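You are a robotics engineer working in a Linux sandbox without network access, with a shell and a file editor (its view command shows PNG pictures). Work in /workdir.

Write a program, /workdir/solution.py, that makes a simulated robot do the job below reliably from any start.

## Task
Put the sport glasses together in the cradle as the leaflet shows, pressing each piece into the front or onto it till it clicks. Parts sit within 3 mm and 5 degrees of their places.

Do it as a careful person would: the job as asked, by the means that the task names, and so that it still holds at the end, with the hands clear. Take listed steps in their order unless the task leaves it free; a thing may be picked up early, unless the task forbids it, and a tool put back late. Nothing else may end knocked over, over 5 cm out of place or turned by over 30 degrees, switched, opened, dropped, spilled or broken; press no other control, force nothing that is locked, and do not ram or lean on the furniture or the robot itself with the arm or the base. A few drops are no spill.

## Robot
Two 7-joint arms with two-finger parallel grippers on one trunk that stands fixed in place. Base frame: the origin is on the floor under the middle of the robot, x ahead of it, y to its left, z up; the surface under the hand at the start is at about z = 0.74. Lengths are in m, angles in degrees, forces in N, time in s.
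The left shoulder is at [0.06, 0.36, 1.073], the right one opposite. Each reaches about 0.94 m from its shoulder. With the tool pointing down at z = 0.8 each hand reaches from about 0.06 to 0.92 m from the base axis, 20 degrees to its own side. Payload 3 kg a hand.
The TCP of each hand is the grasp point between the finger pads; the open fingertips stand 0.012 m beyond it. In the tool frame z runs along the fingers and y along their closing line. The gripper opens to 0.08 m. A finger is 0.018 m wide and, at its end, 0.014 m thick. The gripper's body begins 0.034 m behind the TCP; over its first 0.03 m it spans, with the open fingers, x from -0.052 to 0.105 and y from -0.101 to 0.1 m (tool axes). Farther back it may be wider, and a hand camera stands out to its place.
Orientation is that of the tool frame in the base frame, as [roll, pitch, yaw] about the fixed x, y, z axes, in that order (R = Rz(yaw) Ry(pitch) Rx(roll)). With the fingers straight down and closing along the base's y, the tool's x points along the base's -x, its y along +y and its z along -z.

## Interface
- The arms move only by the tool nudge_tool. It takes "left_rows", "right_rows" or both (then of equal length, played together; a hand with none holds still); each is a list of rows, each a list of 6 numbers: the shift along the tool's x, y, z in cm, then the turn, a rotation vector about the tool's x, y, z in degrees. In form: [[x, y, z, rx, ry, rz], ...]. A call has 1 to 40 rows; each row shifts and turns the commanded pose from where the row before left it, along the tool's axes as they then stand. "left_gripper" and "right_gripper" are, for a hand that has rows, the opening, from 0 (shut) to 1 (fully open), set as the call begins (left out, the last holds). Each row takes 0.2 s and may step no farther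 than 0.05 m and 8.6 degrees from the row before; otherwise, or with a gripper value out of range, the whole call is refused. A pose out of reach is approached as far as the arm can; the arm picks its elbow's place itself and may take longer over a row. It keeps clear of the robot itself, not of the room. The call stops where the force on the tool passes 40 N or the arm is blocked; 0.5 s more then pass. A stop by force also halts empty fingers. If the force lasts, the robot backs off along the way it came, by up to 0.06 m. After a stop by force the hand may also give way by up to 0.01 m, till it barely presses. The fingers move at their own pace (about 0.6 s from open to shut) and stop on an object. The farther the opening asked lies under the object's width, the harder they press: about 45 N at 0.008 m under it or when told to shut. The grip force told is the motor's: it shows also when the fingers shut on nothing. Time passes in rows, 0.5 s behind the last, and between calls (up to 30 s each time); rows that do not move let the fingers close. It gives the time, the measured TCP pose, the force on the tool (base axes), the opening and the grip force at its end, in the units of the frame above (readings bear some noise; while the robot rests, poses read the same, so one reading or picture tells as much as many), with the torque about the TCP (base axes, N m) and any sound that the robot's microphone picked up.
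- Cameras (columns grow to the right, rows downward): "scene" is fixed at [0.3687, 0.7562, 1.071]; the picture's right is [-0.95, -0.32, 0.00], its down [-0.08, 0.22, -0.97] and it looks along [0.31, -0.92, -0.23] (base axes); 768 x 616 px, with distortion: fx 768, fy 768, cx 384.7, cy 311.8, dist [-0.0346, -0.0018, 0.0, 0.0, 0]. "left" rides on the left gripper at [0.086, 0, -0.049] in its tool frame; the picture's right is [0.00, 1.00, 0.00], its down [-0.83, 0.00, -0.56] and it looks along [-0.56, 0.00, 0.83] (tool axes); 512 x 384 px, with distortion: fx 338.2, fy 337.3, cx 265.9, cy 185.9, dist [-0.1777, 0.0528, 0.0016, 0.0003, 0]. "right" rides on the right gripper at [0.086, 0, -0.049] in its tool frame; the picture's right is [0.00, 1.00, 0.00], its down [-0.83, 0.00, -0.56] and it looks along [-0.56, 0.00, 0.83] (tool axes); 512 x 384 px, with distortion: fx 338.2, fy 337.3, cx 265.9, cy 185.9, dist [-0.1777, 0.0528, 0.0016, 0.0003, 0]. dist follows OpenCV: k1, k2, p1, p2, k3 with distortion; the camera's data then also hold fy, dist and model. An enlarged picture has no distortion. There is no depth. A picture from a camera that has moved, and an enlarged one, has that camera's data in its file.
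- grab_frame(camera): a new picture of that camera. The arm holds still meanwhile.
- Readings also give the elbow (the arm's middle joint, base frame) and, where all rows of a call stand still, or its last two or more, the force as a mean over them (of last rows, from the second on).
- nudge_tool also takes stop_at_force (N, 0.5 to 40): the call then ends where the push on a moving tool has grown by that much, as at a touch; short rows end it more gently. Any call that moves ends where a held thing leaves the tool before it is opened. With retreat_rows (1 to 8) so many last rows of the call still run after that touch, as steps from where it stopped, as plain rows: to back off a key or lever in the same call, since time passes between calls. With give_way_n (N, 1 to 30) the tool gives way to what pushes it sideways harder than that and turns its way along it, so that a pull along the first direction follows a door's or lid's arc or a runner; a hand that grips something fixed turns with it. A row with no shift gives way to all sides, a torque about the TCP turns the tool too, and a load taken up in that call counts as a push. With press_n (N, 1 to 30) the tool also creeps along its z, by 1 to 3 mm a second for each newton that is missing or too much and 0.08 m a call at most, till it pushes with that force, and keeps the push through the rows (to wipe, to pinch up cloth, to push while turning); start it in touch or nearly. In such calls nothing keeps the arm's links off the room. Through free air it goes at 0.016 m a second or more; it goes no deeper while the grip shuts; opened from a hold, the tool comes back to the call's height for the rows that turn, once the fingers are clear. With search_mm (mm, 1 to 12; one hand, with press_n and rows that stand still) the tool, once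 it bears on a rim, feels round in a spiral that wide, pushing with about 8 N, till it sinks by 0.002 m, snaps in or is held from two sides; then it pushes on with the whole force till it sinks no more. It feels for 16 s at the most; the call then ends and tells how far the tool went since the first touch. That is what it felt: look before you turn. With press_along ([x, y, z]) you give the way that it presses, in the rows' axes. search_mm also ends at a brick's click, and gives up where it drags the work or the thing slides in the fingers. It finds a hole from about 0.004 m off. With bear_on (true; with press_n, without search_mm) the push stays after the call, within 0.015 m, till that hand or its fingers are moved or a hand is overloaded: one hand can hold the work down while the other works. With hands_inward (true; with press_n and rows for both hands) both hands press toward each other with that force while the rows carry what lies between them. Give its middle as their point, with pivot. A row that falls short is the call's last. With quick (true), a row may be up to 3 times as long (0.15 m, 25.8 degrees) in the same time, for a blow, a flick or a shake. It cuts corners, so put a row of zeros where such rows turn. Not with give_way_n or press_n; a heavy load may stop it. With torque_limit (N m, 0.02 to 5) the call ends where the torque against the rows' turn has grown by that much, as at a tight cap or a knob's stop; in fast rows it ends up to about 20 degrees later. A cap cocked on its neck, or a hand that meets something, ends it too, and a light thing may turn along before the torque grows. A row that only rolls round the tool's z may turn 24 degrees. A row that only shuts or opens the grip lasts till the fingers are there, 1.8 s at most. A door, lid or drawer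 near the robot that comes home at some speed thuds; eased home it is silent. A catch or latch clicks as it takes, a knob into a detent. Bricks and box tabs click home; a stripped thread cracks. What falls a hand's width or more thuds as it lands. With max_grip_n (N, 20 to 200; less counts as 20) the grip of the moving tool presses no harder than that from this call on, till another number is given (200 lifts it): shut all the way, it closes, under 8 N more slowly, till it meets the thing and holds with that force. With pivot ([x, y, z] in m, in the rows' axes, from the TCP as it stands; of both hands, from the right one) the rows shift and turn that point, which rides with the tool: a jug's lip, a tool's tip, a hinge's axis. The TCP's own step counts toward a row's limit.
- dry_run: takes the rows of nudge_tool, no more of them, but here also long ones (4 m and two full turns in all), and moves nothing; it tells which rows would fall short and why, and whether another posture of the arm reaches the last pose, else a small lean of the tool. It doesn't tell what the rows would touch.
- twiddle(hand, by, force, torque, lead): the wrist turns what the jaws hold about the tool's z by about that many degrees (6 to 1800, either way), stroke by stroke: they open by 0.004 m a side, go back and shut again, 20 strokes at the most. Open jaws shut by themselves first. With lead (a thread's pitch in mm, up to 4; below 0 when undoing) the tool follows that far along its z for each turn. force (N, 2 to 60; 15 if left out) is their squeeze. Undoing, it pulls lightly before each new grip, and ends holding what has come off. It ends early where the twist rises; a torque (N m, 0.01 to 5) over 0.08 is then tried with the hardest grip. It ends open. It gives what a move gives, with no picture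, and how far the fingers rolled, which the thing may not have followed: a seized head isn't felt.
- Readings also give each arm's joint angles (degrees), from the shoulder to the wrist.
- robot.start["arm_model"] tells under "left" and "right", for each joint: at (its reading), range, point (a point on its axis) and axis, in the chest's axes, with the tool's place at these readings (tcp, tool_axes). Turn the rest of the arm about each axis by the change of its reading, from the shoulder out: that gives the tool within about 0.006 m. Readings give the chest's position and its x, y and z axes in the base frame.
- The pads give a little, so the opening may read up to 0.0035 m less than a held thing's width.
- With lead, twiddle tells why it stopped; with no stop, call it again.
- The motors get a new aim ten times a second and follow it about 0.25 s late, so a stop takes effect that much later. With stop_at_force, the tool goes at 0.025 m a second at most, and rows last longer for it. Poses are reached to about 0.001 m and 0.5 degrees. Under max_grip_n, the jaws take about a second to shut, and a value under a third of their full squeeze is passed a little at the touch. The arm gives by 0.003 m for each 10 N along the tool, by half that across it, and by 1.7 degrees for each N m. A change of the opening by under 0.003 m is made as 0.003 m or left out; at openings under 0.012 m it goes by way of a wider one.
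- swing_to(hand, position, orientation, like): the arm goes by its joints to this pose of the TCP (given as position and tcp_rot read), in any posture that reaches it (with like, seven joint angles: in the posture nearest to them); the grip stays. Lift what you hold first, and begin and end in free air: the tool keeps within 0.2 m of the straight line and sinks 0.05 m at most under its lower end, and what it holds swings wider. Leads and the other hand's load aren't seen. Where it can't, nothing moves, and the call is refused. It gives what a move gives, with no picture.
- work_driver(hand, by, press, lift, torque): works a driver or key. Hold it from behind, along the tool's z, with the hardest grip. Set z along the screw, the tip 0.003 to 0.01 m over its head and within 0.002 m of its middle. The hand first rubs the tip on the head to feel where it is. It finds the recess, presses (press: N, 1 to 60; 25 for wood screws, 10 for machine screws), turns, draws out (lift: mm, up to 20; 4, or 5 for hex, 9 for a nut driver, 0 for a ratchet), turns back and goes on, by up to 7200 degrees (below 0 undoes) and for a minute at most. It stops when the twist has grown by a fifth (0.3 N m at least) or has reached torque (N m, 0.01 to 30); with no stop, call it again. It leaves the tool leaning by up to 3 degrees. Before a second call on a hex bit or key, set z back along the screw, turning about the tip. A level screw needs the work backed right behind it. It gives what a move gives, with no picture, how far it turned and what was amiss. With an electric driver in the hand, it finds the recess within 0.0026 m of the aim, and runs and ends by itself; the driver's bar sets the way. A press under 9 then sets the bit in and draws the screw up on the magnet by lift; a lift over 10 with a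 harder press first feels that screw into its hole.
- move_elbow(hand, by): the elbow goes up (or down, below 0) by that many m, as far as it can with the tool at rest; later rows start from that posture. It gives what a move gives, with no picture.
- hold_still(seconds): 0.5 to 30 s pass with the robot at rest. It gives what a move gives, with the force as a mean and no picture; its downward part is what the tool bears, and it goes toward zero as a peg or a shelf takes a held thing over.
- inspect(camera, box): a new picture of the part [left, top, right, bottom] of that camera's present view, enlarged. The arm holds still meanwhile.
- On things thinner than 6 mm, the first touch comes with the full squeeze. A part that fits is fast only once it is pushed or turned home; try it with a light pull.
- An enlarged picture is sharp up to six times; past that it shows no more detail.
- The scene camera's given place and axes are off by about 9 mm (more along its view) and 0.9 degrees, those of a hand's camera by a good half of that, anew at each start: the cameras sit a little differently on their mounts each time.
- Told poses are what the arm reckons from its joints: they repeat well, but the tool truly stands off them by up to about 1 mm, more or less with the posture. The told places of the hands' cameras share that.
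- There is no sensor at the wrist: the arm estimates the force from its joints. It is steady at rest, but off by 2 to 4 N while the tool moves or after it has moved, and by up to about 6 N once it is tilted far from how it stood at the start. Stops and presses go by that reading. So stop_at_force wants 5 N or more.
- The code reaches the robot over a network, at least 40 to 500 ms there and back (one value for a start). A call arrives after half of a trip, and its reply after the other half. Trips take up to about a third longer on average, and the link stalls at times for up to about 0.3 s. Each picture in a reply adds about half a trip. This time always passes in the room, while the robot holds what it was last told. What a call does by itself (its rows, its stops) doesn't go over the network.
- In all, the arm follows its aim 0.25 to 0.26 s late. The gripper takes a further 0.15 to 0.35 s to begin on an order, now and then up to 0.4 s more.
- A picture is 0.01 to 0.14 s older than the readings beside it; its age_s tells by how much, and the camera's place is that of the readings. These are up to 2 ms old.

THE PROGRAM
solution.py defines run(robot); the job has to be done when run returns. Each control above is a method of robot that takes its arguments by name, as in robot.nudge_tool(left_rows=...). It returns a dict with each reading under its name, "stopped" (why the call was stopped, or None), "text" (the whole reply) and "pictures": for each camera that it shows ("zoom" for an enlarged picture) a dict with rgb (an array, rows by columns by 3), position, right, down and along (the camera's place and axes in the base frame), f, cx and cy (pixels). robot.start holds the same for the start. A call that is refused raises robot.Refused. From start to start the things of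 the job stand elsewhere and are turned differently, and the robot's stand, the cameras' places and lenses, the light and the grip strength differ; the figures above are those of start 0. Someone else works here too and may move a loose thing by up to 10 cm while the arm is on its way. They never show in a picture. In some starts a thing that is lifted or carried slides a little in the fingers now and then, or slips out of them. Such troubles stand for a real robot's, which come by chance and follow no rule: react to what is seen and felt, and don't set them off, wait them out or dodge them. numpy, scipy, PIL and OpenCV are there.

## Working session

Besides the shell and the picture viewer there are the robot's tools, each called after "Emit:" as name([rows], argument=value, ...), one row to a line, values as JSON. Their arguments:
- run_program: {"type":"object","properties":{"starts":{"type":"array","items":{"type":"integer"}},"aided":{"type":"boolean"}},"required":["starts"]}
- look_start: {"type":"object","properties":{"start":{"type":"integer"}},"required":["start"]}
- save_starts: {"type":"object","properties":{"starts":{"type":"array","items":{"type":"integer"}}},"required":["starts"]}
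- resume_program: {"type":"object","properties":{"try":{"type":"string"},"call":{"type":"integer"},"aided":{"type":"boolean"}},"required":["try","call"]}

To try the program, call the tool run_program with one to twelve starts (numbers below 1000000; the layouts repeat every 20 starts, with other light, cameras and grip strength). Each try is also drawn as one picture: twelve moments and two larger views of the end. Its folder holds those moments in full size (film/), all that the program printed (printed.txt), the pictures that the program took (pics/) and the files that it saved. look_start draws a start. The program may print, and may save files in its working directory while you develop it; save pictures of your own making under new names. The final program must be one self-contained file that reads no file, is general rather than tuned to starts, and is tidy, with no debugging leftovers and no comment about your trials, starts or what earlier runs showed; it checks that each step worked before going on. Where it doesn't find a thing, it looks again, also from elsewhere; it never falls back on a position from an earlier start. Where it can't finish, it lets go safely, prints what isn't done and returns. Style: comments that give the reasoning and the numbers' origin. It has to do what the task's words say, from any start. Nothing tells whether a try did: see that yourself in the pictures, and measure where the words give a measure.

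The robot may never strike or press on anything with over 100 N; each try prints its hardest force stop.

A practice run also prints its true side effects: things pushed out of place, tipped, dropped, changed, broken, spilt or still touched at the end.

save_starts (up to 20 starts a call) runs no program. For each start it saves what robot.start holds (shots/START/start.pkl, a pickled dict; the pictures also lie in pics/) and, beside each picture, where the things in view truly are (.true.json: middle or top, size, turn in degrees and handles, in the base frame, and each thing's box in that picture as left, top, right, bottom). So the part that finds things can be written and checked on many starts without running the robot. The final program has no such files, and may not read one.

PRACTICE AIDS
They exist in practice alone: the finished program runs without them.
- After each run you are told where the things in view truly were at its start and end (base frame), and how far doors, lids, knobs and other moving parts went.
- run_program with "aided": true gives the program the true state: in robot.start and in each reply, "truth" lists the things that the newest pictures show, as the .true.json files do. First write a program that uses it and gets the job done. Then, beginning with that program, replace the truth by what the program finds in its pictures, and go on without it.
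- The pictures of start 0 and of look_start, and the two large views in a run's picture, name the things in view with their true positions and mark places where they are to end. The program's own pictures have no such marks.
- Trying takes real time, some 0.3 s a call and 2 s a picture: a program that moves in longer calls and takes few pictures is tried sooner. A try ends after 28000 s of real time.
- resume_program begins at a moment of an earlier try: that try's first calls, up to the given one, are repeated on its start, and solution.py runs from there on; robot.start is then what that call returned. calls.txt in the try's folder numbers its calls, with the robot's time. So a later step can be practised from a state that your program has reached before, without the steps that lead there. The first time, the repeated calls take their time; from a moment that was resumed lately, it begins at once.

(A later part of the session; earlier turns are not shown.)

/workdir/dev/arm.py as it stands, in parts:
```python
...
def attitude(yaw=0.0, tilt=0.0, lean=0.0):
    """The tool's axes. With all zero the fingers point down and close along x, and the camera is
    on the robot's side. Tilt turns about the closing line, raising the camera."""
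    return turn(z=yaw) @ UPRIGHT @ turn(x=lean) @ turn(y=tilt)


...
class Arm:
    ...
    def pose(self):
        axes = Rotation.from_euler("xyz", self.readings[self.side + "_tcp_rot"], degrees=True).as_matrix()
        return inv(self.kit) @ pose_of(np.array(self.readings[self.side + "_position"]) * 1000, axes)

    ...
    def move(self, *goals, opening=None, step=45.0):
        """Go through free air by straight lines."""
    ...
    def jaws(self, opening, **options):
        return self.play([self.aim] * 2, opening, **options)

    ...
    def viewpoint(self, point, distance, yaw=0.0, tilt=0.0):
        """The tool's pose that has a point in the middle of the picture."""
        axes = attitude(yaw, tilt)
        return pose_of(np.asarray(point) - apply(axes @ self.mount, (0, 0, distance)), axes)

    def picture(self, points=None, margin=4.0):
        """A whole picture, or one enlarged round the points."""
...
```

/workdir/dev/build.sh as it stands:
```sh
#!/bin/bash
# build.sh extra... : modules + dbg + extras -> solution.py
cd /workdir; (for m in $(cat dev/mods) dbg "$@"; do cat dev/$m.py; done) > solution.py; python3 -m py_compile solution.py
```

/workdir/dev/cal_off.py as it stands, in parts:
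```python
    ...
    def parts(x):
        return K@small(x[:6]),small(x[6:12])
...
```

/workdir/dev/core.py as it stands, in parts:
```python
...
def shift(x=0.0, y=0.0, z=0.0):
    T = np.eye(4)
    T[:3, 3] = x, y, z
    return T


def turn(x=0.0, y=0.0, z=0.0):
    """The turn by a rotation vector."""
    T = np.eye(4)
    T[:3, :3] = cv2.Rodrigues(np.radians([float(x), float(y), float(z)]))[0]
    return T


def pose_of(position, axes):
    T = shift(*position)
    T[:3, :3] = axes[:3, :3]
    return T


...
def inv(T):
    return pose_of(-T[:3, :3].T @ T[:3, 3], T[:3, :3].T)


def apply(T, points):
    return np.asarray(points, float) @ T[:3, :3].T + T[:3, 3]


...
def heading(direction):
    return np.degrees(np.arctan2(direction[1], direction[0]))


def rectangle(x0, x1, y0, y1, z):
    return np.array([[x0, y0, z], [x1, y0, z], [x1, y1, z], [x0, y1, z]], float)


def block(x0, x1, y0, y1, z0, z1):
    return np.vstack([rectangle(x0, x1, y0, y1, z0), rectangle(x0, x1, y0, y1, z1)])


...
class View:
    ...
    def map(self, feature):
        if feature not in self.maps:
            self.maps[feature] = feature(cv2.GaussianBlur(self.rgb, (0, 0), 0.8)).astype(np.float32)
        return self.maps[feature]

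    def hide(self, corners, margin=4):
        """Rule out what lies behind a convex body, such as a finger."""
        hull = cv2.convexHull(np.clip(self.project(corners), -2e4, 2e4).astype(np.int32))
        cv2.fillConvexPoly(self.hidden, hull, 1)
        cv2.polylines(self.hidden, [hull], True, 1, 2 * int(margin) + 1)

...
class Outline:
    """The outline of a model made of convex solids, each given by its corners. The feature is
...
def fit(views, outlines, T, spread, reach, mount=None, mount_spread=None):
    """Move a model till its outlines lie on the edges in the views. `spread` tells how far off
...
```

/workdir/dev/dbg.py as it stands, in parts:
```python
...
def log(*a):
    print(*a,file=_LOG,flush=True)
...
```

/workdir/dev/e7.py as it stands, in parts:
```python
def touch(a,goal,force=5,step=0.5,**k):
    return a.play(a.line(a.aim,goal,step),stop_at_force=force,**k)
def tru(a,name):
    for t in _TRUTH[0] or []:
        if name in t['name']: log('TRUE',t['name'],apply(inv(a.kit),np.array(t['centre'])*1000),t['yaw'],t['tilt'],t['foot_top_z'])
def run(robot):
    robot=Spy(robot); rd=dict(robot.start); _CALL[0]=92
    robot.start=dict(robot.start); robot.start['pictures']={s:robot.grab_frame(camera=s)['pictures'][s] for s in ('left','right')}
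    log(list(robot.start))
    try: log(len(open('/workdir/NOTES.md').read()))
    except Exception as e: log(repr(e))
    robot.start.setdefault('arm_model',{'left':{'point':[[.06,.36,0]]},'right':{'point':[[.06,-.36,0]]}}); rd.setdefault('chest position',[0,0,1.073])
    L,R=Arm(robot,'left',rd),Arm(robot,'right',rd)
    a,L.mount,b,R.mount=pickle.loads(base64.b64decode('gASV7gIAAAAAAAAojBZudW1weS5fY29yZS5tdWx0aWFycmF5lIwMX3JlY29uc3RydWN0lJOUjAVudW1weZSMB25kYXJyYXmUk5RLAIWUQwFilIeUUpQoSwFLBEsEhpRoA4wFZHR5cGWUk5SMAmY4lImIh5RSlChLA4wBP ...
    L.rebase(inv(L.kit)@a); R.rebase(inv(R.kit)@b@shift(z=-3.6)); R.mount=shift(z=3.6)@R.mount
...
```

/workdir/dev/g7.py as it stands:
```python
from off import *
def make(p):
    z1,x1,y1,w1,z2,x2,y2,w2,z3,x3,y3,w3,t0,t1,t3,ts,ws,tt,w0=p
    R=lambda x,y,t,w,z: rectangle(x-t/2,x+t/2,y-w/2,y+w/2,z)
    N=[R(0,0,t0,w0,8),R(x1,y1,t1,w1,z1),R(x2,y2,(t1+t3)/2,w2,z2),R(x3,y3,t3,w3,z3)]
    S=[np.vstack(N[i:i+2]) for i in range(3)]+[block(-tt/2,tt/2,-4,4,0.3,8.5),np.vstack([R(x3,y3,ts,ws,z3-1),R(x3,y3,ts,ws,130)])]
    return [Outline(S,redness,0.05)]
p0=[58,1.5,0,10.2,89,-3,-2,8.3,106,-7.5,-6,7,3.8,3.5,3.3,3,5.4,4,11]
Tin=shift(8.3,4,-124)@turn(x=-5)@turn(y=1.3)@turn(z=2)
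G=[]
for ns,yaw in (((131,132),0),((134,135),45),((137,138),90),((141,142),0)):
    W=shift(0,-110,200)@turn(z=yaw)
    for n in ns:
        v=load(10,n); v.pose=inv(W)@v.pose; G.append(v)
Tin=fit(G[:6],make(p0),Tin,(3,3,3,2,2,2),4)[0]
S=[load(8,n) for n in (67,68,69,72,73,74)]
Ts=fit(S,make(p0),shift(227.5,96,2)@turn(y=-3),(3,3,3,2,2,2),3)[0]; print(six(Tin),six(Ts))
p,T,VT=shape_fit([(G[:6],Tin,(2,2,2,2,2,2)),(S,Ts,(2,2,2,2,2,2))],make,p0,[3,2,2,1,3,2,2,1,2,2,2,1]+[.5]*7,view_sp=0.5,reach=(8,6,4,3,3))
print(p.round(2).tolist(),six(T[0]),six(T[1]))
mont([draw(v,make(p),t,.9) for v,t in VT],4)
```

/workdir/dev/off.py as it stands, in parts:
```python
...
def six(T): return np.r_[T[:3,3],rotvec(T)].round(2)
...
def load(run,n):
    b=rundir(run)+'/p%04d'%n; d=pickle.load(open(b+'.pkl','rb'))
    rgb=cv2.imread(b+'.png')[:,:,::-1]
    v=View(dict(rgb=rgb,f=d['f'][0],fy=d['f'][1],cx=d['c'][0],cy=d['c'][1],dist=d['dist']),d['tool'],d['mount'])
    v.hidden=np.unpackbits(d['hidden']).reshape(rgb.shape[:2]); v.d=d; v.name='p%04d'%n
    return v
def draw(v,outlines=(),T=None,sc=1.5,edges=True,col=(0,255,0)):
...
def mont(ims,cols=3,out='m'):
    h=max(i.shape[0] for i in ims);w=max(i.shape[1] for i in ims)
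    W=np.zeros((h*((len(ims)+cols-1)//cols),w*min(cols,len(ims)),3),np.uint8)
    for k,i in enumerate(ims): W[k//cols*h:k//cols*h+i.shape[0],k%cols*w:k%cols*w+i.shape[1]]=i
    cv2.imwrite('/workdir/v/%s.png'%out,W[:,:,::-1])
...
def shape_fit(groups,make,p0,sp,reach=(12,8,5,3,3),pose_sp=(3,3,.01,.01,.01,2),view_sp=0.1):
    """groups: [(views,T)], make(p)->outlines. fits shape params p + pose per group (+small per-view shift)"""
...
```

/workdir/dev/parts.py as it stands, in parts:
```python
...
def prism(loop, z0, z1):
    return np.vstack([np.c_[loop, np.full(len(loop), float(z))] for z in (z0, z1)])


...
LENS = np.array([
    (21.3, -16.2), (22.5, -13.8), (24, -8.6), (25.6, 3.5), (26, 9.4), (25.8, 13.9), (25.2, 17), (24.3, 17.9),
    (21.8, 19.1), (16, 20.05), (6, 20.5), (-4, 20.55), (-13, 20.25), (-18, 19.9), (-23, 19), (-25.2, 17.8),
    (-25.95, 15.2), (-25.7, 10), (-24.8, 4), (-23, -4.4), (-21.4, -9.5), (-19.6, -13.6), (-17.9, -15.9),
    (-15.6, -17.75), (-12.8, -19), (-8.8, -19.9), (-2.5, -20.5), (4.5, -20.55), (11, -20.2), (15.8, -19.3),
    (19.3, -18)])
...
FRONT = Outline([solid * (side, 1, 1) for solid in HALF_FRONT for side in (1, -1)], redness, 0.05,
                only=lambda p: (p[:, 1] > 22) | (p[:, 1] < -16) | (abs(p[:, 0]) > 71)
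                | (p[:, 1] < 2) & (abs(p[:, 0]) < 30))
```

View /workdir/v/m.png

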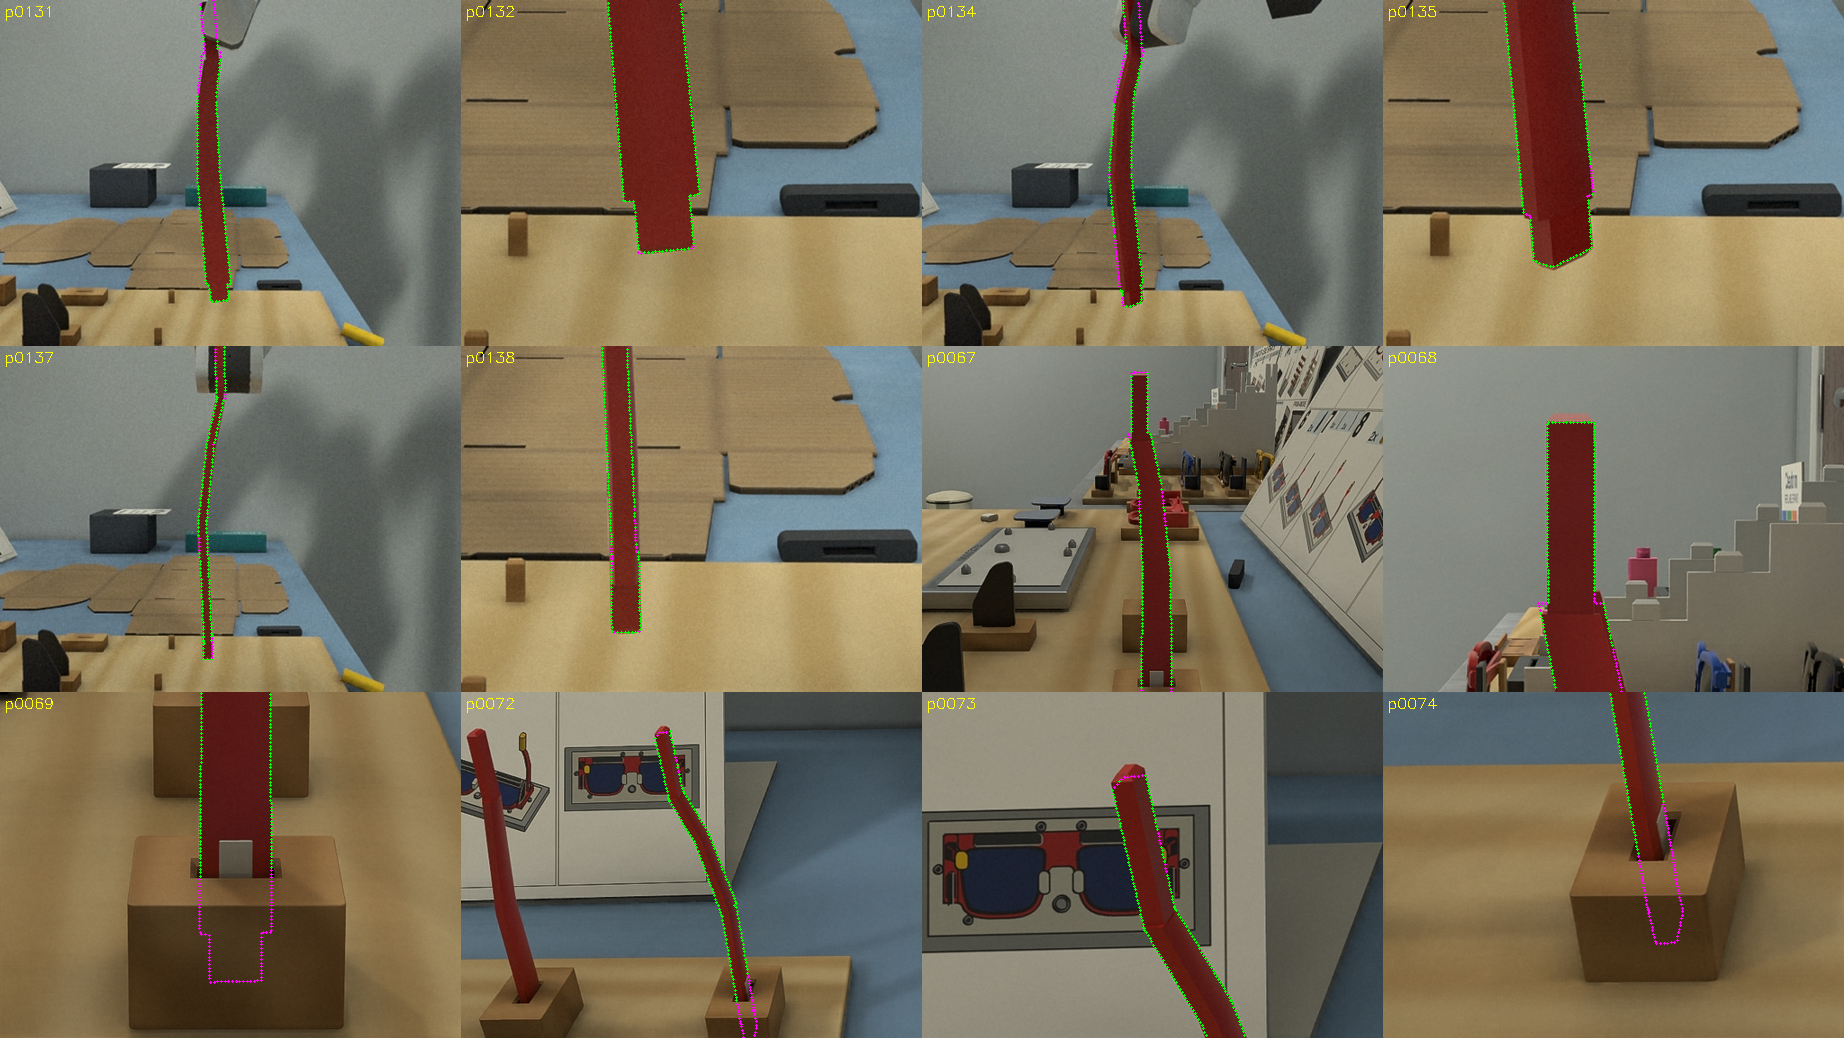

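```bash
cd /workdir/dev; python3 - <<'E'
import re
s=open('g7.py').read()
s=s.replace("R=lambda x,y,t,w,z: rectangle(x-t/2,x+t/2,y-w/2,y+w/2,z)","R=lambda x,y,t,w,z,c=.8: np.vstack([rectangle(x-t/2,x+t/2,y-w/2+c,y+w/2-c,z),rectangle(x-t/2+c,x+t/2-c,y-w/2,y+w/2,z)])")
s=s.replace("R(x3,y3,ts,ws,z3-1),R(x3,y3,ts,ws,130)]","R(x3,y3,ts,ws,z3-1,0),R(x3,y3,ts,ws,129.2,0),R(x3,y3,ts-1.6,ws-1.6,130,0)]")
s=s.replace("p0=[58,1.5,0,10.2,89,-3,-2,8.3,106,-7.5,-6,7,3.8,3.5,3.3,3,5.4,4,11]","p0=[58,1.5,0,10,90,-2.5,-2,8.5,108,-7,-6,7,4,3.8,3.6,3.6,5.6,4,11]").replace("[3,2,2,1,3,2,2,1,2,2,2,1]","[1,1,1,.3,1,1,1,.3,1,1,1,.1]")
open('g7.py','w').write(s)
E
python3 g7.py; cat > g8.py <<'E'
from off import *
def make(p):
    L=np.array([(9,8),(-12,8),(-12,p[0]),(p[1],24),(p[2],37),(1.5,p[3]),(5,41),(8,p[4]),(9,p[5])])
    return [Outline([prism(L,-p[6]/2,p[6]/2)[:,[2,0,1]],block(-1.5,1.5,-6,6,.3,8.5)],darkness,0.15)]
p0=[19,-10,-3,40.4,40.4,38,3]
A=[load(8,n) for n in (59,64)]; G=[]
for n,yaw in ((104,0),(106,45),(108,90)):
    v=load(10,n); v.pose=inv(shift(0,-110,130)@turn(z=yaw))@v.pose; v.hide(block(-15,15,-12,14,-14,10)); G.append(v)
Ta=fit(A,make(p0),shift(227.5,16.5,2.5),(2,2,2,1,1,1),3)[0]; Tg=fit(G,make(p0),shift(0,1,-36),(2,2,2,1,1,1),3)[0]
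p,T,VT=shape_fit([(A,Ta,(2,2,2,1,1,1)),(G,Tg,(2,2,2,1,1,1))],make,p0,1,view_sp=.5)
print(p,six(T[0]),six(T[1])); mont([draw(v,make(p),t,1.1) for v,t in VT],3)
E
python3 g8.py
```

```text
[   8.74    3.84 -123.53   -4.99    0.54    2.67] [227.63  95.76   3.73  -0.42  -2.46   3.51]
[58.62, 1.26, 0.05, 9.98, 89.81, -2.44, -2.0, 8.47, 108.57, -6.73, -5.95, 7.05, 3.91, 3.53, 3.6, 3.46, 5.59, 3.79, 11.24] [   8.43    3.07 -123.31   -5.34    0.67    1.9 ] [227.9   96.15   3.39  -0.17  -2.71   2.77]
[19.25 -9.58 -2.36 39.93 40.56 38.41  2.81] [227.93  16.66   2.19   0.08  -0.31  -0.46] [  1.24   0.75 -36.79   0.09   0.32   0.94]
```

View /workdir/v/m.png

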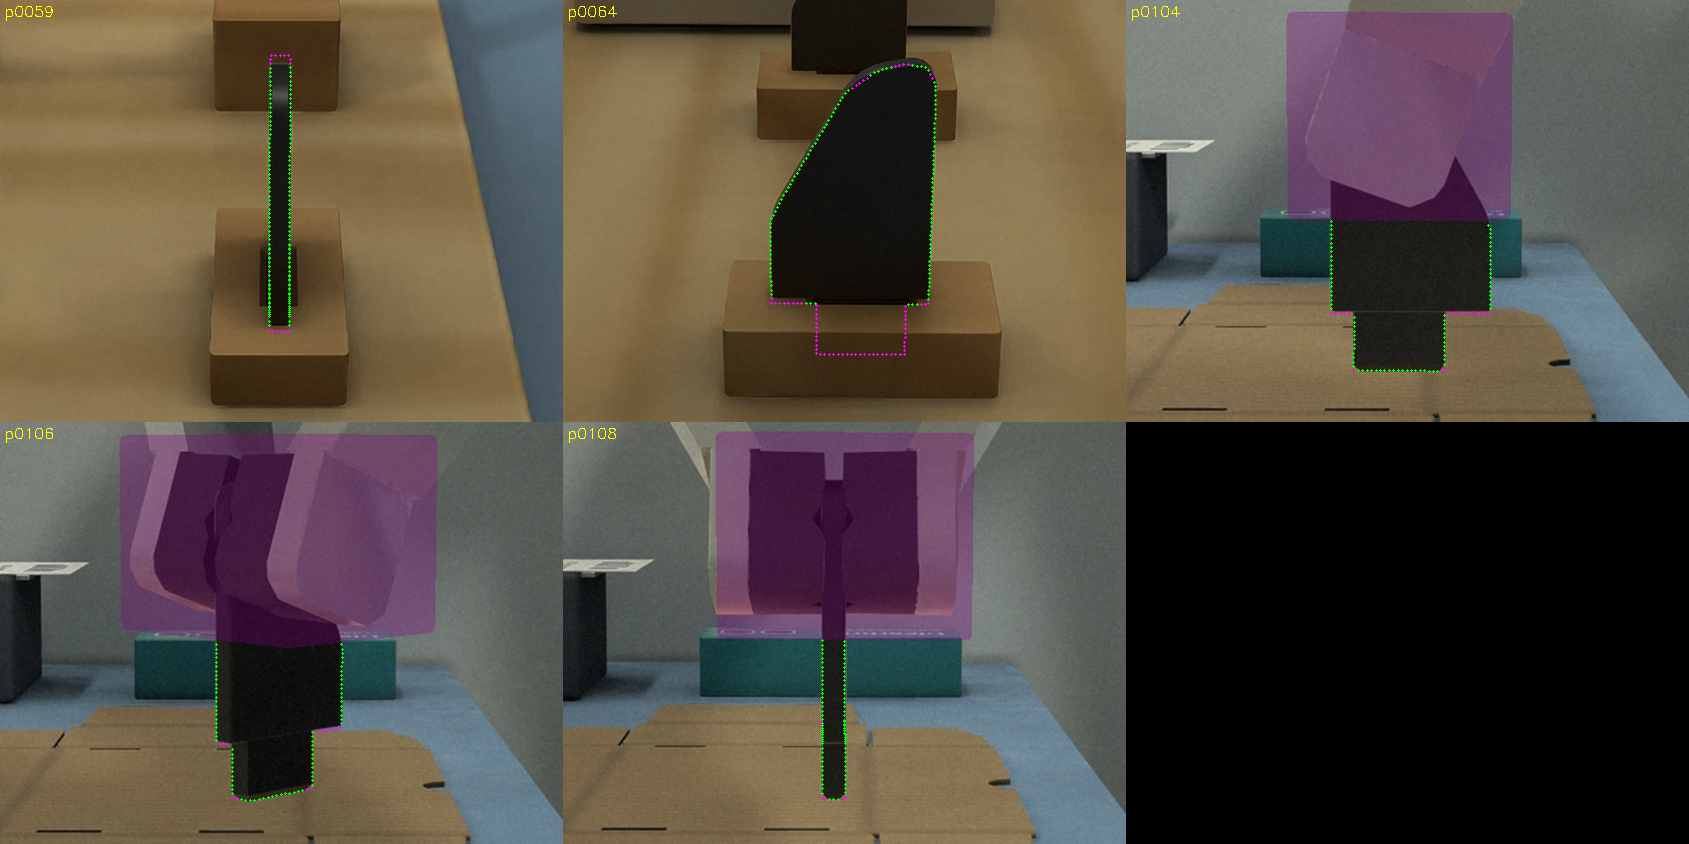

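```bash
cd /workdir/dev; cat >> parts.py <<'E'


def section(x, y, z, thick, wide, bevel=0.8):
    return np.vstack([rectangle(-thick / 2, thick / 2, bevel - wide / 2, wide / 2 - bevel, 0),
                      rectangle(bevel - thick / 2, thick / 2 - bevel, -wide / 2, wide / 2, 0)]) + (x, y, z)


SHAFT = [section(0, 0, 8, 3.9, 11.1), section(1.35, 0, 58.6, 3.6, 10), section(-2.45, -2, 89.8, 3.6, 8.5),
         section(-6.9, -6, 108.5, 3.6, 7)]
STUB = np.vstack([section(-6.9, -6, 108, 3.5, 5.6, 0), section(-6.9, -6, 129.4, 3.5, 5.6, 0),
                  section(-6.9, -6, 130.2, 1.9, 4, 0)])
TEMPLE = [block(-1.95, 1.95, -4, 4, 0.3, 8.5), *map(np.vstack, zip(SHAFT, SHAFT[1:])), STUB]
SHIELD = [block(-1.45, 1.45, -6, 6, 0.3, 8.6),
          prism([(9, 8.2), (-12, 8.2), (-12, 19.3), (-9.7, 24), (-2.5, 37.1), (1.5, 40.1), (5, 41.2), (8, 40.7),
                 (9, 38.5)], -1.45, 1.45)[:, [2, 0, 1]]]
E
sed -n 1,15p e7.py | sed 's/_CALL\[0\]=92/_CALL[0]=121/' > e9.py; cat >> e9.py <<'E'
    P=lambda x,y,z,*a: pose_of((x,y,z),attitude(*a))
    up=lambda T,h: shift(z=h)@T
    O=Outline(TEMPLE,redness,.05,only=lambda p:p[:,2]>24); pts=np.vstack(TEMPLE)
    T=shift(227.5,96,2.5)@turn(y=-3)
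    R.move(P(100,0,200,0,-20))
    for name,G,op,k in (('A',shift(-6.9,-6,122)@attitude(0,0),0,dict(max_grip_n=20)),('B',shift(-6.9,-6,122)@attitude(0,0),1.5,dict(max_grip_n=200)),
        ('C',shift(-6.9,-6,122)@attitude(90,0),0,dict(max_grip_n=200)),('D',shift(-5.3,-4.5,101)@attitude(0,0),0,dict(max_grip_n=200)),
        ('E',shift(-6.9,-6,112)@attitude(0,0),0,dict(max_grip_n=200)),('F',shift(-6.9,-6,122)@attitude(0,-20),0,dict(max_grip_n=200))):
        log('=====',name); V=[]
        for yaw in (70,0):
            R.move(R.viewpoint(apply(T,(0,0,85)),210,yaw,-25),opening=60); V.append(R.picture(apply(T,pts)))
        T=fit(V,[O],T,(1,1,.5,2,2,1.5),6)[0]
        R.move(up(T@G,45),opening=16); R.move(T@G,step=10); R.jaws(op,**k); R.jaws(op); H=inv(R.pose())@T
        R.move(T@shift(z=24)@G,step=6); T2=R.pose()@H
        T2=fit([R.picture(apply(T2,pts))],[Outline(TEMPLE,redness,.05)],T2,(4,4,1,2,2,2),6)[0]; log('inhand foot',six(inv(H)@inv(R.pose())@T2),'stub',apply(inv(H)@inv(R.pose())@T2,(-6.9,-6,122))-(-6.9,-6,122)); tru(R,'left sport')
        log('expect',apply(T2,(-2.7,-2,65)))
        B=T@inv(T2)@R.pose(); R.move(up(B,24)); touch(R,up(B,1),6,3); R.jaws(16); R.move(up(R.aim,60))
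E
./build.sh e9
```

```text
(no output)
```

Emit:
resume_program(try="010_start19", call=121, aided=true)

```text
start 19: the program ran to its end; ended at 256 s after 87 calls; force stops 0; side effects: none; picture: runs/013_start19/film.png
truly, at the start (base frame, m): frame front middle [0.691, 0.132, 0.767], turned -90.0 degrees; left mirror lens middle [0.576, 0.102, 0.764], turned -90.0 degrees; nose pad middle [0.516, 0.15, 0.753], turned 32.0 degrees; brow pad middle [0.434, -0.337, 0.744], turned 3.0 degrees; side shield middle [0.606, -0.269, 0.772], turned -90.0 degrees; left sport temple middle [0.686, -0.263, 0.816], turned -90.0 degrees; ear grip middle [0.385, -0.199, 0.749], turned -180.0 degrees; right mirror lens middle [0.575, 0.187, 0.764], turned -90.0 degrees; nose pad middle [0.373, 0.07, 0.744], turned -40.0 degrees; brow pad middle [0.75, -0.038, 0.745], turned -104.0 degrees; side shield middle [0.606, -0.183, 0.772], turned -90.0 degrees; right sport temple middle [0.686, -0.188, 0.816], turned -90.0 degrees; ear grip middle [0.463, -0.066, 0.753], turned 62.0 degrees; glazing cradle middle [0.592, -0.041, 0.759], turned -90.0 degrees; nose rest middle [0.621, 0.334, 0.776], turned -90.0 degrees; nose rest middle [0.681, 0.334, 0.776], turned -90.0 degrees
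truly, at the end (base frame, m): frame front middle [0.596, -0.039, 0.769], turned -89.0 degrees; left mirror lens middle [0.593, -0.077, 0.766], turned -90.0 degrees; nose pad middle [0.516, 0.151, 0.753], turned 31.0 degrees; brow pad middle [0.434, -0.337, 0.744], turned 3.0 degrees; side shield middle [0.589, -0.11, 0.789], turned -89.0 degrees; left sport temple middle [0.684, -0.338, 0.756], turned 90.0 degrees; ear grip middle [0.385, -0.198, 0.749], turned -180.0 degrees; right mirror lens middle [0.593, -0.002, 0.766], turned -90.0 degrees; nose pad middle [0.373, 0.07, 0.744], turned -40.0 degrees; brow pad middle [0.75, -0.038, 0.745], turned -104.0 degrees; side shield middle [0.606, -0.182, 0.772], turned -90.0 degrees; right sport temple middle [0.686, -0.188, 0.816], turned -90.0 degrees; ear grip middle [0.463, -0.065, 0.753], turned 64.0 degrees; nose rest middle [0.621, 0.334, 0.776], turned -90.0 degrees; brown mailer left inner wall middle [0.533, -0.362, 0.741], turned to 0.0 degrees (shut 90.0, open 0.0); brown mailer left back ear middle [0.623, -0.439, 0.741], turned to 0.0 degrees (shut 90.0, open 0.0)
truly, parts that move: brown mailer left inner wall turns from 90 (shut) to 0 (open) degrees: 0 at the start, 0 to 0 on the way, 0 at the end; brown mailer left wall top turns from 90 (shut) to 0 (open) degrees: 0 at the start, 0 to 0 on the way, 0 at the end; brown mailer left back ear turns from 90 (shut) to 0 (open) degrees: 0 at the start, 0 to 0 on the way, 0 at the end; brown mailer left outer wall turns from 90 (shut) to 0 (open) degrees: -0 at the start, -0 to -0 on the way, -0 at the end; brown mailer left lid wing turns from 90 (shut) to 0 (open) degrees: 0 at the start, 0 to 0 on the way, 0 at the end
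```

```bash
cd /workdir/dev; grep -v "STATE\|pic p\| move " ../runs/013*/log.txt | sed 's/the force on the tool changed.*as far as along as the tool got//' | cut -c1-200 | tail -n +3
```

```text
===== A
   fit run ['p0126', 'p0128'] [227.5  96.    2.5   0.   -3.    0. ] -> [227.29  95.49   2.39   0.16  -3.49   0.02] share 0.54
   #131 t=161 r jaws 2 to [212.97  89.1  123.76   0.06  -0.19   3.45] err [ 0.5 -0.4  0.1] F [-0.1 -0.3  3.2] w 2.7 20.2 {'max_grip_n': 20} 
   #132 t=162 r jaws 2 to [212.97  89.1  123.76   0.06  -0.19   3.45] err [ 0.4 -0.4  0.1] F [ 1.  -0.3  3. ] w 2.7 20.1  
   fit run ['p0134'] [225.98  96.2   26.26   0.16  -3.39   0.02] -> [227.17  96.67  26.26   0.04  -4.46   0.03] share 0.73
inhand foot [ 1.19  0.47 -0.08 -0.12 -1.07  0.01] stub [-1.1   0.73 -0.21]
TRUE left sport temple [218.96  93.83  89.7 ] -90.0 4 [0.774, 0.905]
expect [219.43  94.62  90.85]
   #136 t=166 r touch 8 to [214.45  88.02 125.15   0.14  -0.41   2.33] err [ 0.7  0.1 -0. ] F [0.4 0.1 1. ] w 2.7 20.3 {'stop_at_force': 6} 
   #137 t=167 r jaws 2 to [214.45  88.02 125.15   0.14  -0.41   2.33] err [ 0.1 -0.1 -0.1] F [0.6 0.2 0.7] w 15.7 0.1  
===== B
   fit run ['p0140', 'p0142'] [227.29  95.49   2.39   0.16  -3.49   0.02] -> [227.14  95.34   2.3    0.01  -3.51   0.17] share 0.59
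   #145 t=178 r jaws 2 to [212.81  89.31 123.65   0.11  -0.02   3.47] err [ 0.4  0.1 -0.1] F [ 2.1 -0.5  0.3] w 2.7 32.5 {'max_grip_n': 200} 
   #146 t=179 r jaws 2 to [212.81  89.31 123.65   0.11  -0.02   3.47] err [ 0.4  0.1 -0.1] F [ 2.3 -0.4  0.2] w 2.7 33.2  
   fit run ['p0148'] [224.3   95.37  25.75   0.01  -3.31   0.27] -> [225.25  95.29  25.73  -0.4   -4.21   0.39] share 0.82
inhand foot [ 0.94 -0.08 -0.07 -0.42 -0.9   0.13] stub [-0.96  0.79 -0.16]
TRUE left sport temple [217.96  93.83  90.7 ] -90.0 3 [0.774, 0.905]
expect [217.79  93.71  90.37]
   #150 t=184 r touch 8 to [214.21  88.66 124.79   0.12  -0.51   2.6 ] err [ 0.7  0.3 -0.6] F [ 2.1 -0.7  2.3] w 2.7 33.0 {'stop_at_force': 6} 
   #151 t=185 r jaws 2 to [214.21  88.66 124.79   0.12  -0.51   2.6 ] err [ 0.7  0.2 -0.6] F [ 0.8 -0.1  0.5] w 15.5 0.1  
===== C
   fit run ['p0154', 'p0156'] [227.14  95.34   2.3    0.01  -3.51   0.17] -> [227.06  95.92   2.21   0.61  -2.52   0.45] share 0.64
   #159 t=197 r jaws 2 to [214.9   88.51 123.79  90.47   2.54   0.62] err [ 0.1 -0.1  0.3] F [ 0.3 -1.6  2. ] w 4.9 33.1 {'max_grip_n': 200} 
   #160 t=198 r jaws 2 to [214.9   88.51 123.79  90.47   2.54   0.62] err [ 0.1 -0.1  0.3] F [ 0.3 -1.6  2.1] w 4.9 32.3  
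   fit run ['p0162'] [225.66  95.53  26.11   0.61  -2.52   0.45] -> [224.96  95.71  25.76   0.95  -2.42   0.88] share 0.78
inhand foot [-0.71  0.18 -0.32  0.34  0.1   0.42] stub [-0.45 -0.6  -0.34]
TRUE left sport temple [219.96  92.83  90.7 ] -90.0 3 [0.774, 0.905]
expect [219.56  92.57  90.55]
   #164 t=202 r touch 8 to [215.38  89.05 125.47  90.05   2.7    0.36] err [ 0.9  0.1 -0.1] F [ 0.1 -0.1  1.9] w 4.9 33.4 {'stop_at_force': 6} 
   #165 t=204 r jaws 2 to [215.38  89.05 125.47  90.05   2.7    0.36] err [ 0.9  0.2 -0.1] F [ 0.2 -0.1  2. ] w 16.0 0.0  
===== D
   fit run ['p0168', 'p0170'] [227.06  95.92   2.21   0.61  -2.52   0.45] -> [227.63  95.49   1.94   0.26  -3.39   0.92] share 0.65
   #173 t=214 r jaws 2 to [216.59  90.43 102.42   0.9   -0.2    3.33] err [4.2 0.5 0.6] F [ 6.8 -0.4  3.5] w 5.0 32.8 {'max_grip_n': 200} 
   #174 t=215 r jaws 2 to [216.59  90.43 102.42   0.9   -0.2    3.33] err [4.2 0.5 0.5] F [ 6.8 -0.3  3.4] w 5.0 33.2  
   fit run ['p0176'] [220.24  94.91  24.83   0.26  -2.39   1.22] -> [218.38  96.31  24.83  -0.09  -2.85   1.23] share 0.23
inhand foot [-1.83  1.44  0.07 -0.36 -0.46  0.02] stub [-2.8   2.21  0.05]
TRUE left sport temple [212.96  93.84  88.7 ] -89.0 7 [0.773, 0.904]
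expect [212.5   94.33  89.62]
   #178 t=219 r touch 8 to [223.43  88.9  103.93   0.52  -0.55   4.05] err [ 0.   0.6 17.9] F [ 2.1 -0.7  1.5] w 3.6 32.8 {'stop_at_force': 6} {'stopped': "stopped in row 4 (right hand): the force on 
   #179 t=220 r jaws 2 to [223.46  89.54 121.8    0.42  -0.49   4.2 ] err [ 0.1 -0.   0. ] F [ 2.1 -0.7  1.6] w 15.5 0.0  
===== E
   fit run ['p0182', 'p0184'] [227.63  95.49   1.94   0.26  -3.39   0.92] -> [227.63  95.49   1.94   0.26  -3.39   0.92] share 0.00
   #187 t=231 r jaws 2 to [214.19  88.73 113.33   0.92  -0.26   3.39] err [-0.2 -0.3 -0. ] F [-0.9 -0.3  0.9] w 0.0 25.2 {'max_grip_n': 200} 
   #188 t=232 r jaws 2 to [214.19  88.73 113.33   0.92  -0.26   3.39] err [-0.2 -0.3  0.1] F [-0.9 -0.2  0.8] w 0.0 25.6  
   fit run ['p0190'] [225.93  95.59  26.25   0.36  -3.39   0.91] -> [225.93  95.59  26.25   0.36  -3.39   0.91] share 0.00
inhand foot [-0.  0.  0.  0.  0.  0.] stub [-0.  0. -0.]
TRUE left sport temple [296.97  91.75   6.71] 90.0 107 [0.732, 0.781]
expect [219.43  93.11  90.96]
   #192 t=236 r touch 8 to [213.96  88.44 114.4    0.93  -0.39   3.4 ] err [-0.5  0.  -0.2] F [-1.   0.3  2.2] w 0.0 26.0 {'stop_at_force': 6} 
   #193 t=238 r jaws 2 to [213.96  88.44 114.4    0.93  -0.39   3.4 ] err [-0.3  0.  -0.4] F [-0.8  0.2  2.8] w 16.0 0.1  
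===== F
   fit run ['p0196', 'p0198'] [227.63  95.49   1.94   0.26  -3.39   0.92] -> [227.63  95.49   1.94   0.26  -3.39   0.92] share 0.00
   #201 t=248 r jaws 2 to [213.6   88.69 123.39   0.89 -20.25   3.39] err [-0.1 -0.3  0.4] F [-1.   1.2  2.4] w 0.0 23.0 {'max_grip_n': 200} 
   #202 t=249 r jaws 2 to [213.6   88.69 123.39   0.89 -20.25   3.39] err [-0.1 -0.3  0.4] F [-1.   1.2  2.4] w 0.0 23.0  
   fit run ['p0204'] [226.53  95.9   25.44   0.26  -3.39   0.92] -> [226.53  95.9   25.44   0.26  -3.39   0.92] share 0.00
inhand foot [ 0.  0. -0.  0.  0.  0.] stub [ 0.  0. -0.]
TRUE left sport temple [296.97  91.75   6.71] 90.0 107 [0.732, 0.781]
expect [220.03  93.53  90.16]
   #206 t=254 r touch 8 to [213.46  88.35 124.8    1.31 -20.32   3.38] err [ 0.   0.4 -0. ] F [-0.2 -0.3  2. ] w 0.0 22.7 {'stop_at_force': 6} 
   #207 t=255 r jaws 2 to [213.46  88.35 124.8    1.31 -20.32   3.38] err [ 0.1  0.4 -0.1] F [-0.2 -0.3  1.9] w 16.0 0.0  
```

```bash
cd /workdir/dev
python3 - <<'E'
from off import *
import io,contextlib
with contextlib.redirect_stdout(io.StringIO()):
    from rect0 import kit
ims=[]
for s in list(range(20))+[21,44]:
    st=pickle.load(open('../shots/%d/start.pkl'%s,'rb')); p=st['pictures']['scene']; K=kit(s)
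    print(s,apply(inv(K),np.array(p['position'])*1000).round(),'shoulders',apply(inv(K),[[60,360,1073],[60,-360,1073]])[:,:2].round().ravel())
    if s<12: ims.append(cv2.resize(np.array(p['rgb']),None,fx=.6,fy=.6,interpolation=cv2.INTER_AREA))
mont(ims,4)
print(st['arm_model']['left'])
E
```

```text
0 [-689. -379.  322.] shoulders [-269. -654.  449. -595.]
1 [-686. -531.  324.] shoulders [-261. -656.  459. -633.]
2 [-1010.  -372.   624.] shoulders [-262. -647.  453. -562.]
3 [-1055.  -413.   583.] shoulders [-345. -543.  374. -500.]
4 [-684. -395.  451.] shoulders [-249. -479.  471. -458.]
5 [-751. -207.  471.] shoulders [-334. -602.  381. -517.]
6 [ 768. -475.  385.] shoulders [-254. -566.  466. -548.]
7 [ 745. -472.  356.] shoulders [-367. -589.  350. -652.]
8 [ 794. -341.  322.] shoulders [-270. -551.  449. -523.]
9 [ 797. -127.  410.] shoulders [-363. -548.  354. -490.]
10 [-987. -599.  413.] shoulders [-360. -524.  358. -475.]
11 [-709. -215.  455.] shoulders [-272. -648.  447. -618.]
12 [-731. -390.  321.] shoulders [-295. -552.  425. -562.]
13 [-784. -419.  333.] shoulders [-417. -610.  303. -575.]
14 [-760.  -79.  396.] shoulders [-289. -570.  429. -623.]
15 [-730. -318.  384.] shoulders [-336. -622.  380. -696.]
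16 [-659. -611.  330.] shoulders [-263. -648.  456. -597.]
17 [-757. -414.  340.] shoulders [-356. -590.  360. -664.]
18 [ 766. -445.  343.] shoulders [-352. -558.  366. -506.]
19 [-729. -415.  404.] shoulders [-403. -531.  317. -533.]
21 [-582. -575.  473.] shoulders [-261. -656.  459. -633.]
44 [ 803. -390.  425.] shoulders [-249. -479.  471. -458.]
{'at': [11.75, -16.99, 8.02, 141.27, 2.85, 55.6, 17.81], 'range': [[-164.0, 164.0], [-99.0, 99.0], [-164.0, 164.0], [6.0, 174.0], [-164.0, 164.0], [-33.0, 179.0], [-209.0, 119.0]], 'point': [[0.06, 0.36, 0.0], [0.06, 0.36, 0.0], [-0.0304, 0.3788, 0.3022], [0.0438, 0.3516, 0.3261], [0.3885, 0.2365, 0.1771], [0.3885, 0.2365, 0.1771], [0.4722, 0.2096, 0.0701]], 'axis': [[0.0, 0.0, -1.0], [0.2037, 0.979, 0.0], [0.286, -0.0595, -0.9564], [0.3323, 0.9423, 0.0408], [-0.7855, 0.2526, 0.565], [0.306, 0.952, -0.0002], [0.0001, 0.0002, 1.0]], 'slides': [False, False, False, False, False, False, False], 'tcp': [0.4722, 0.2095, -0.0299], 'tool_axes': [[-1.0, 0.0, 0.0001], [0.0, 1.0, -0.0002], [-0.0001, -0.0002, -1.0]]}
```

View /workdir/v/m.png

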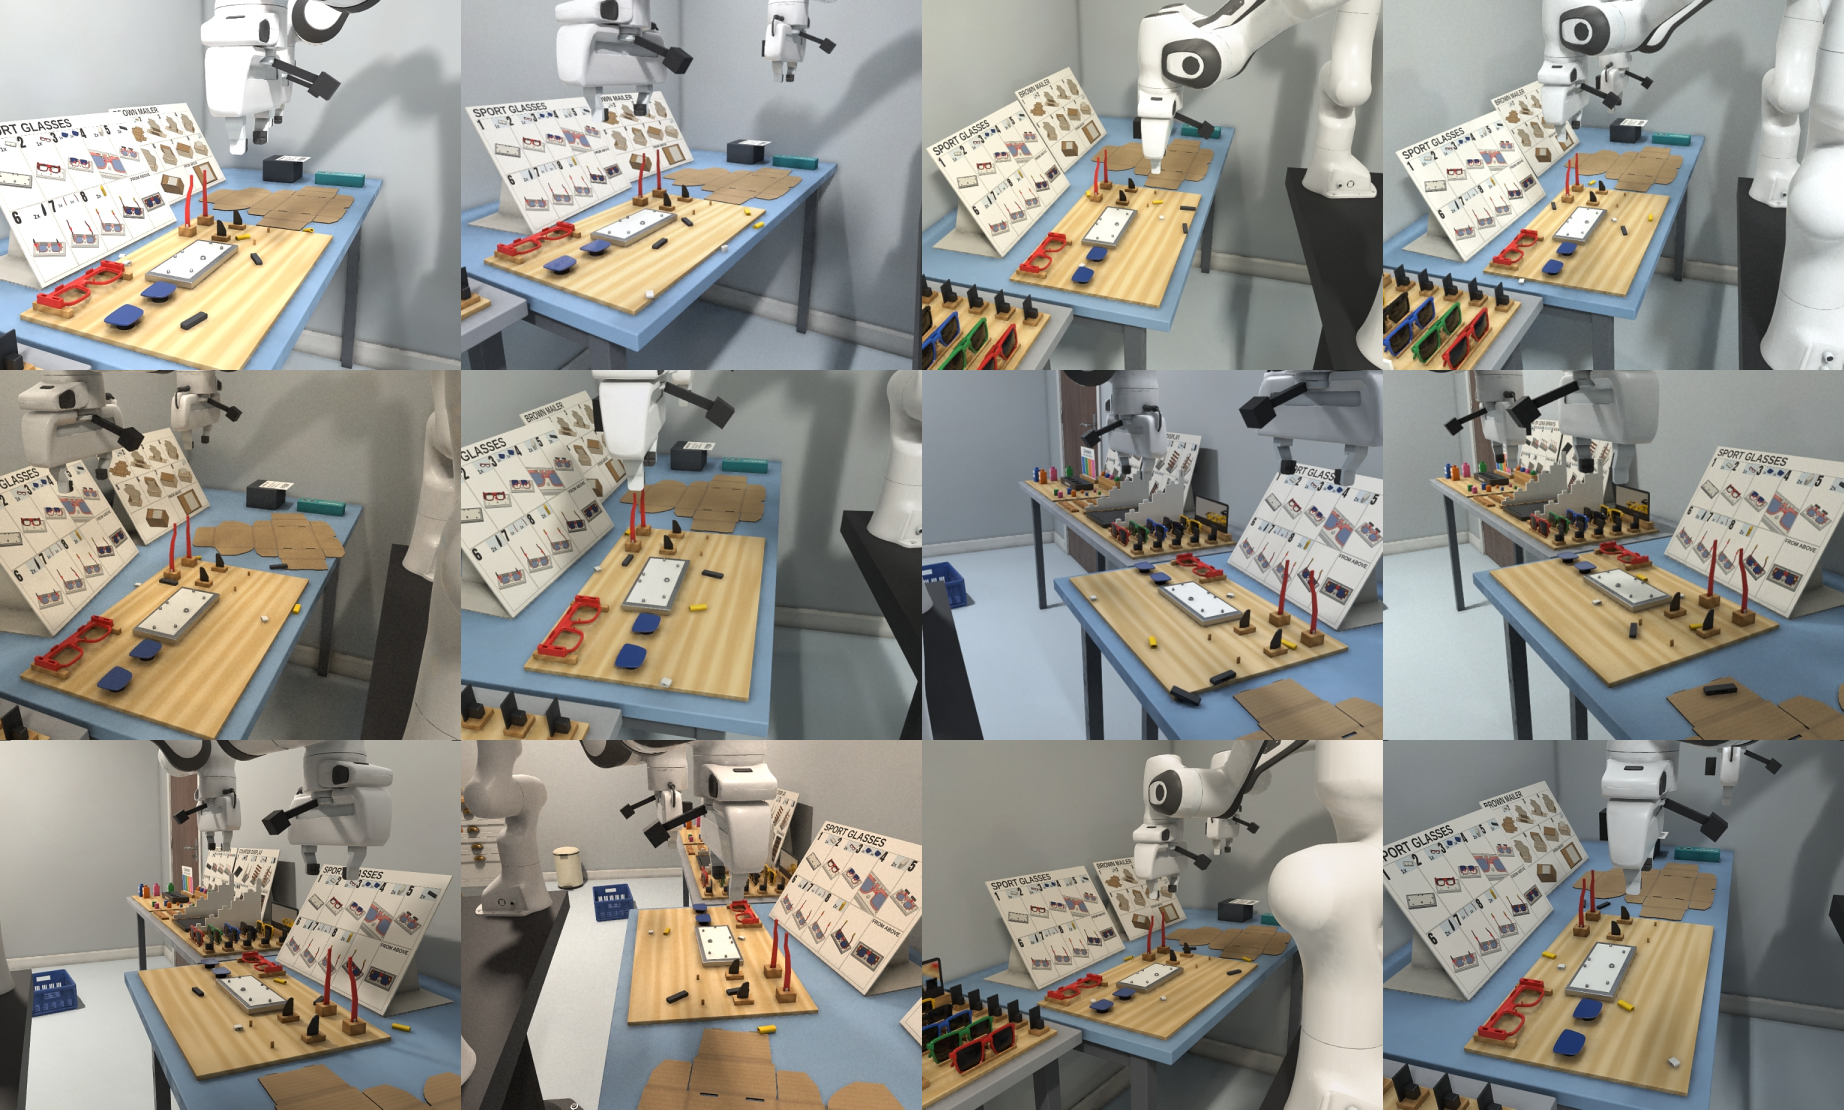

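```bash
cd /workdir/dev
python3 - <<'E'
from off import *
import io,contextlib,json
with contextlib.redirect_stdout(io.StringIO()):
    from rect0 import kit
for s in range(20):
    K=kit(s); seen={}
    for f in glob.glob('../shots/%d/pics/*.true.json'%s):
        d=json.load(open(f)); d=d if isinstance(d,list) else d.get('things',d)
        for t in d: seen[(t['name'],tuple(t.get('centre',())))]=t
    out=[]
    for (n,c),t in sorted(seen.items()):
        if n in('nose pad','brow pad','ear grip') or 'leaflet' in n:
            p=apply(inv(K),np.array(c)*1000); out.append('%s(%d,%d h%d t%d)'%(n[0] if 'leaf' not in n else 'L'+n[0],p[0],p[1],round(1000*(t['foot_top_z'][1]-t['foot_top_z'][0])),t['tilt'] if 'leaf' not in n else t['yaw']-heading(K[:3,0])))
    print(s,' '.join(out))
E
```

```text
0 b(60,-94 h8 t90) b(-185,-98 h8 t90) e(269,-138 h22 t110) e(163,-25 h8 t90) n(-50,113 h7 t90) n(-8,156 h7 t90)
1 b(-51,-95 h8 t90) b(82,-77 h8 t90) e(161,-215 h8 t90) e(210,-167 h8 t90) n(3,-207 h11 t180) n(-221,-192 h7 t90)
2 b(45,-186 h8 t90) b(156,-172 h8 t90) e(170,-81 h8 t90) e(165,129 h8 t90) n(85,-113 h7 t90) n(-183,5 h7 t90)
3 b(1,-119 h8 t90) b(94,120 h8 t90) e(92,-171 h8 t90) e(312,76 h8 t90) n(55,-76 h7 t90) n(-274,41 h7 t90)
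4 b(312,-106 h12 t90) b(117,90 h8 t90) e(123,-202 h8 t90) e(276,98 h18 t110) n(48,-159 h7 t90) n(91,156 h7 t90)
5 b(58,-96 h8 t90) b(84,90 h8 t90) e(-65,-89 h8 t90) e(222,130 h8 t90) n(-261,-76 h7 t90) n(35,140 h7 t90)
6 b(272,-181 h21 t103) b(257,-109 h8 t90) e(114,-156 h8 t90) e(219,47 h8 t90) n(-113,-186 h7 t90) n(-4,83 h7 t90)
7 b(157,-85 h8 t90) b(353,-76 h8 t90) e(206,14 h8 t90) e(-34,65 h8 t90) n(25,-79 h7 t90) n(86,71 h7 t90)
8 b(-53,-99 h8 t90) b(88,115 h8 t90) e(-51,96 h8 t90) e(235,191 h8 t90) n(146,-85 h7 t90) n(-190,-12 h7 t90)
9 b(204,-105 h8 t90) b(195,10 h8 t90) e(-89,-116 h8 t90) e(303,39 h12 t95) n(-91,-157 h7 t90) n(-32,66 h7 t90)
10 b(149,-168 h8 t90) b(324,54 h8 t90) e(295,-149 h12 t86) e(124,154 h19 t113) n(-106,-96 h7 t90) n(-199,32 h7 t90)
11 b(327,99 h8 t90) b(324,154 h8 t90) e(-103,-69 h8 t90) e(25,125 h8 t90) n(-217,-169 h7 t90) n(-10,85 h7 t90)
12 b(-72,-125 h8 t90) b(177,-16 h8 t90) e(258,5 h8 t90) e(-24,102 h8 t90) n(-192,-135 h7 t90) n(-184,22 h7 t90)
13 b(258,-214 h8 t90) b(125,169 h8 t90) e(-72,-80 h8 t90) e(-12,107 h8 t90) n(-220,-201 h17 t111) n(-129,-76 h7 t90)
14 b(-90,-92 h8 t90) b(313,-121 h8 t90) e(38,-137 h8 t90) e(-27,132 h8 t90) n(-230,-81 h7 t90) n(-198,23 h7 t90)
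15 b(-154,-67 h8 t90) b(164,39 h8 t90) e(-53,70 h8 t90) e(303,112 h8 t90) n(21,-140 h7 t90) n(-272,-75 h7 t90)
16 b(60,-198 h24 t91) b(328,-131 h8 t90) e(-82,-90 h8 t90) e(5,74 h8 t90) n(-182,-212 h7 t90) n(64,-130 h7 t90)
17 b(255,-68 h8 t90) b(2,80 h8 t90) e(-110,-198 h24 t115) e(107,-160 h8 t90) n(-142,-214 h7 t90) n(81,-139 h7 t90)
18 b(-110,-176 h8 t90) b(196,51 h8 t90) e(179,-186 h8 t90) e(103,150 h21 t112) n(-184,-209 h7 t90) n(-221,-186 h7 t90)
19 b(295,-159 h8 t90) b(-2,157 h11 t0) e(157,-207 h18 t72) e(24,-129 h8 t90) n(-111,-218 h7 t90) n(-191,-75 h7 t90)
```

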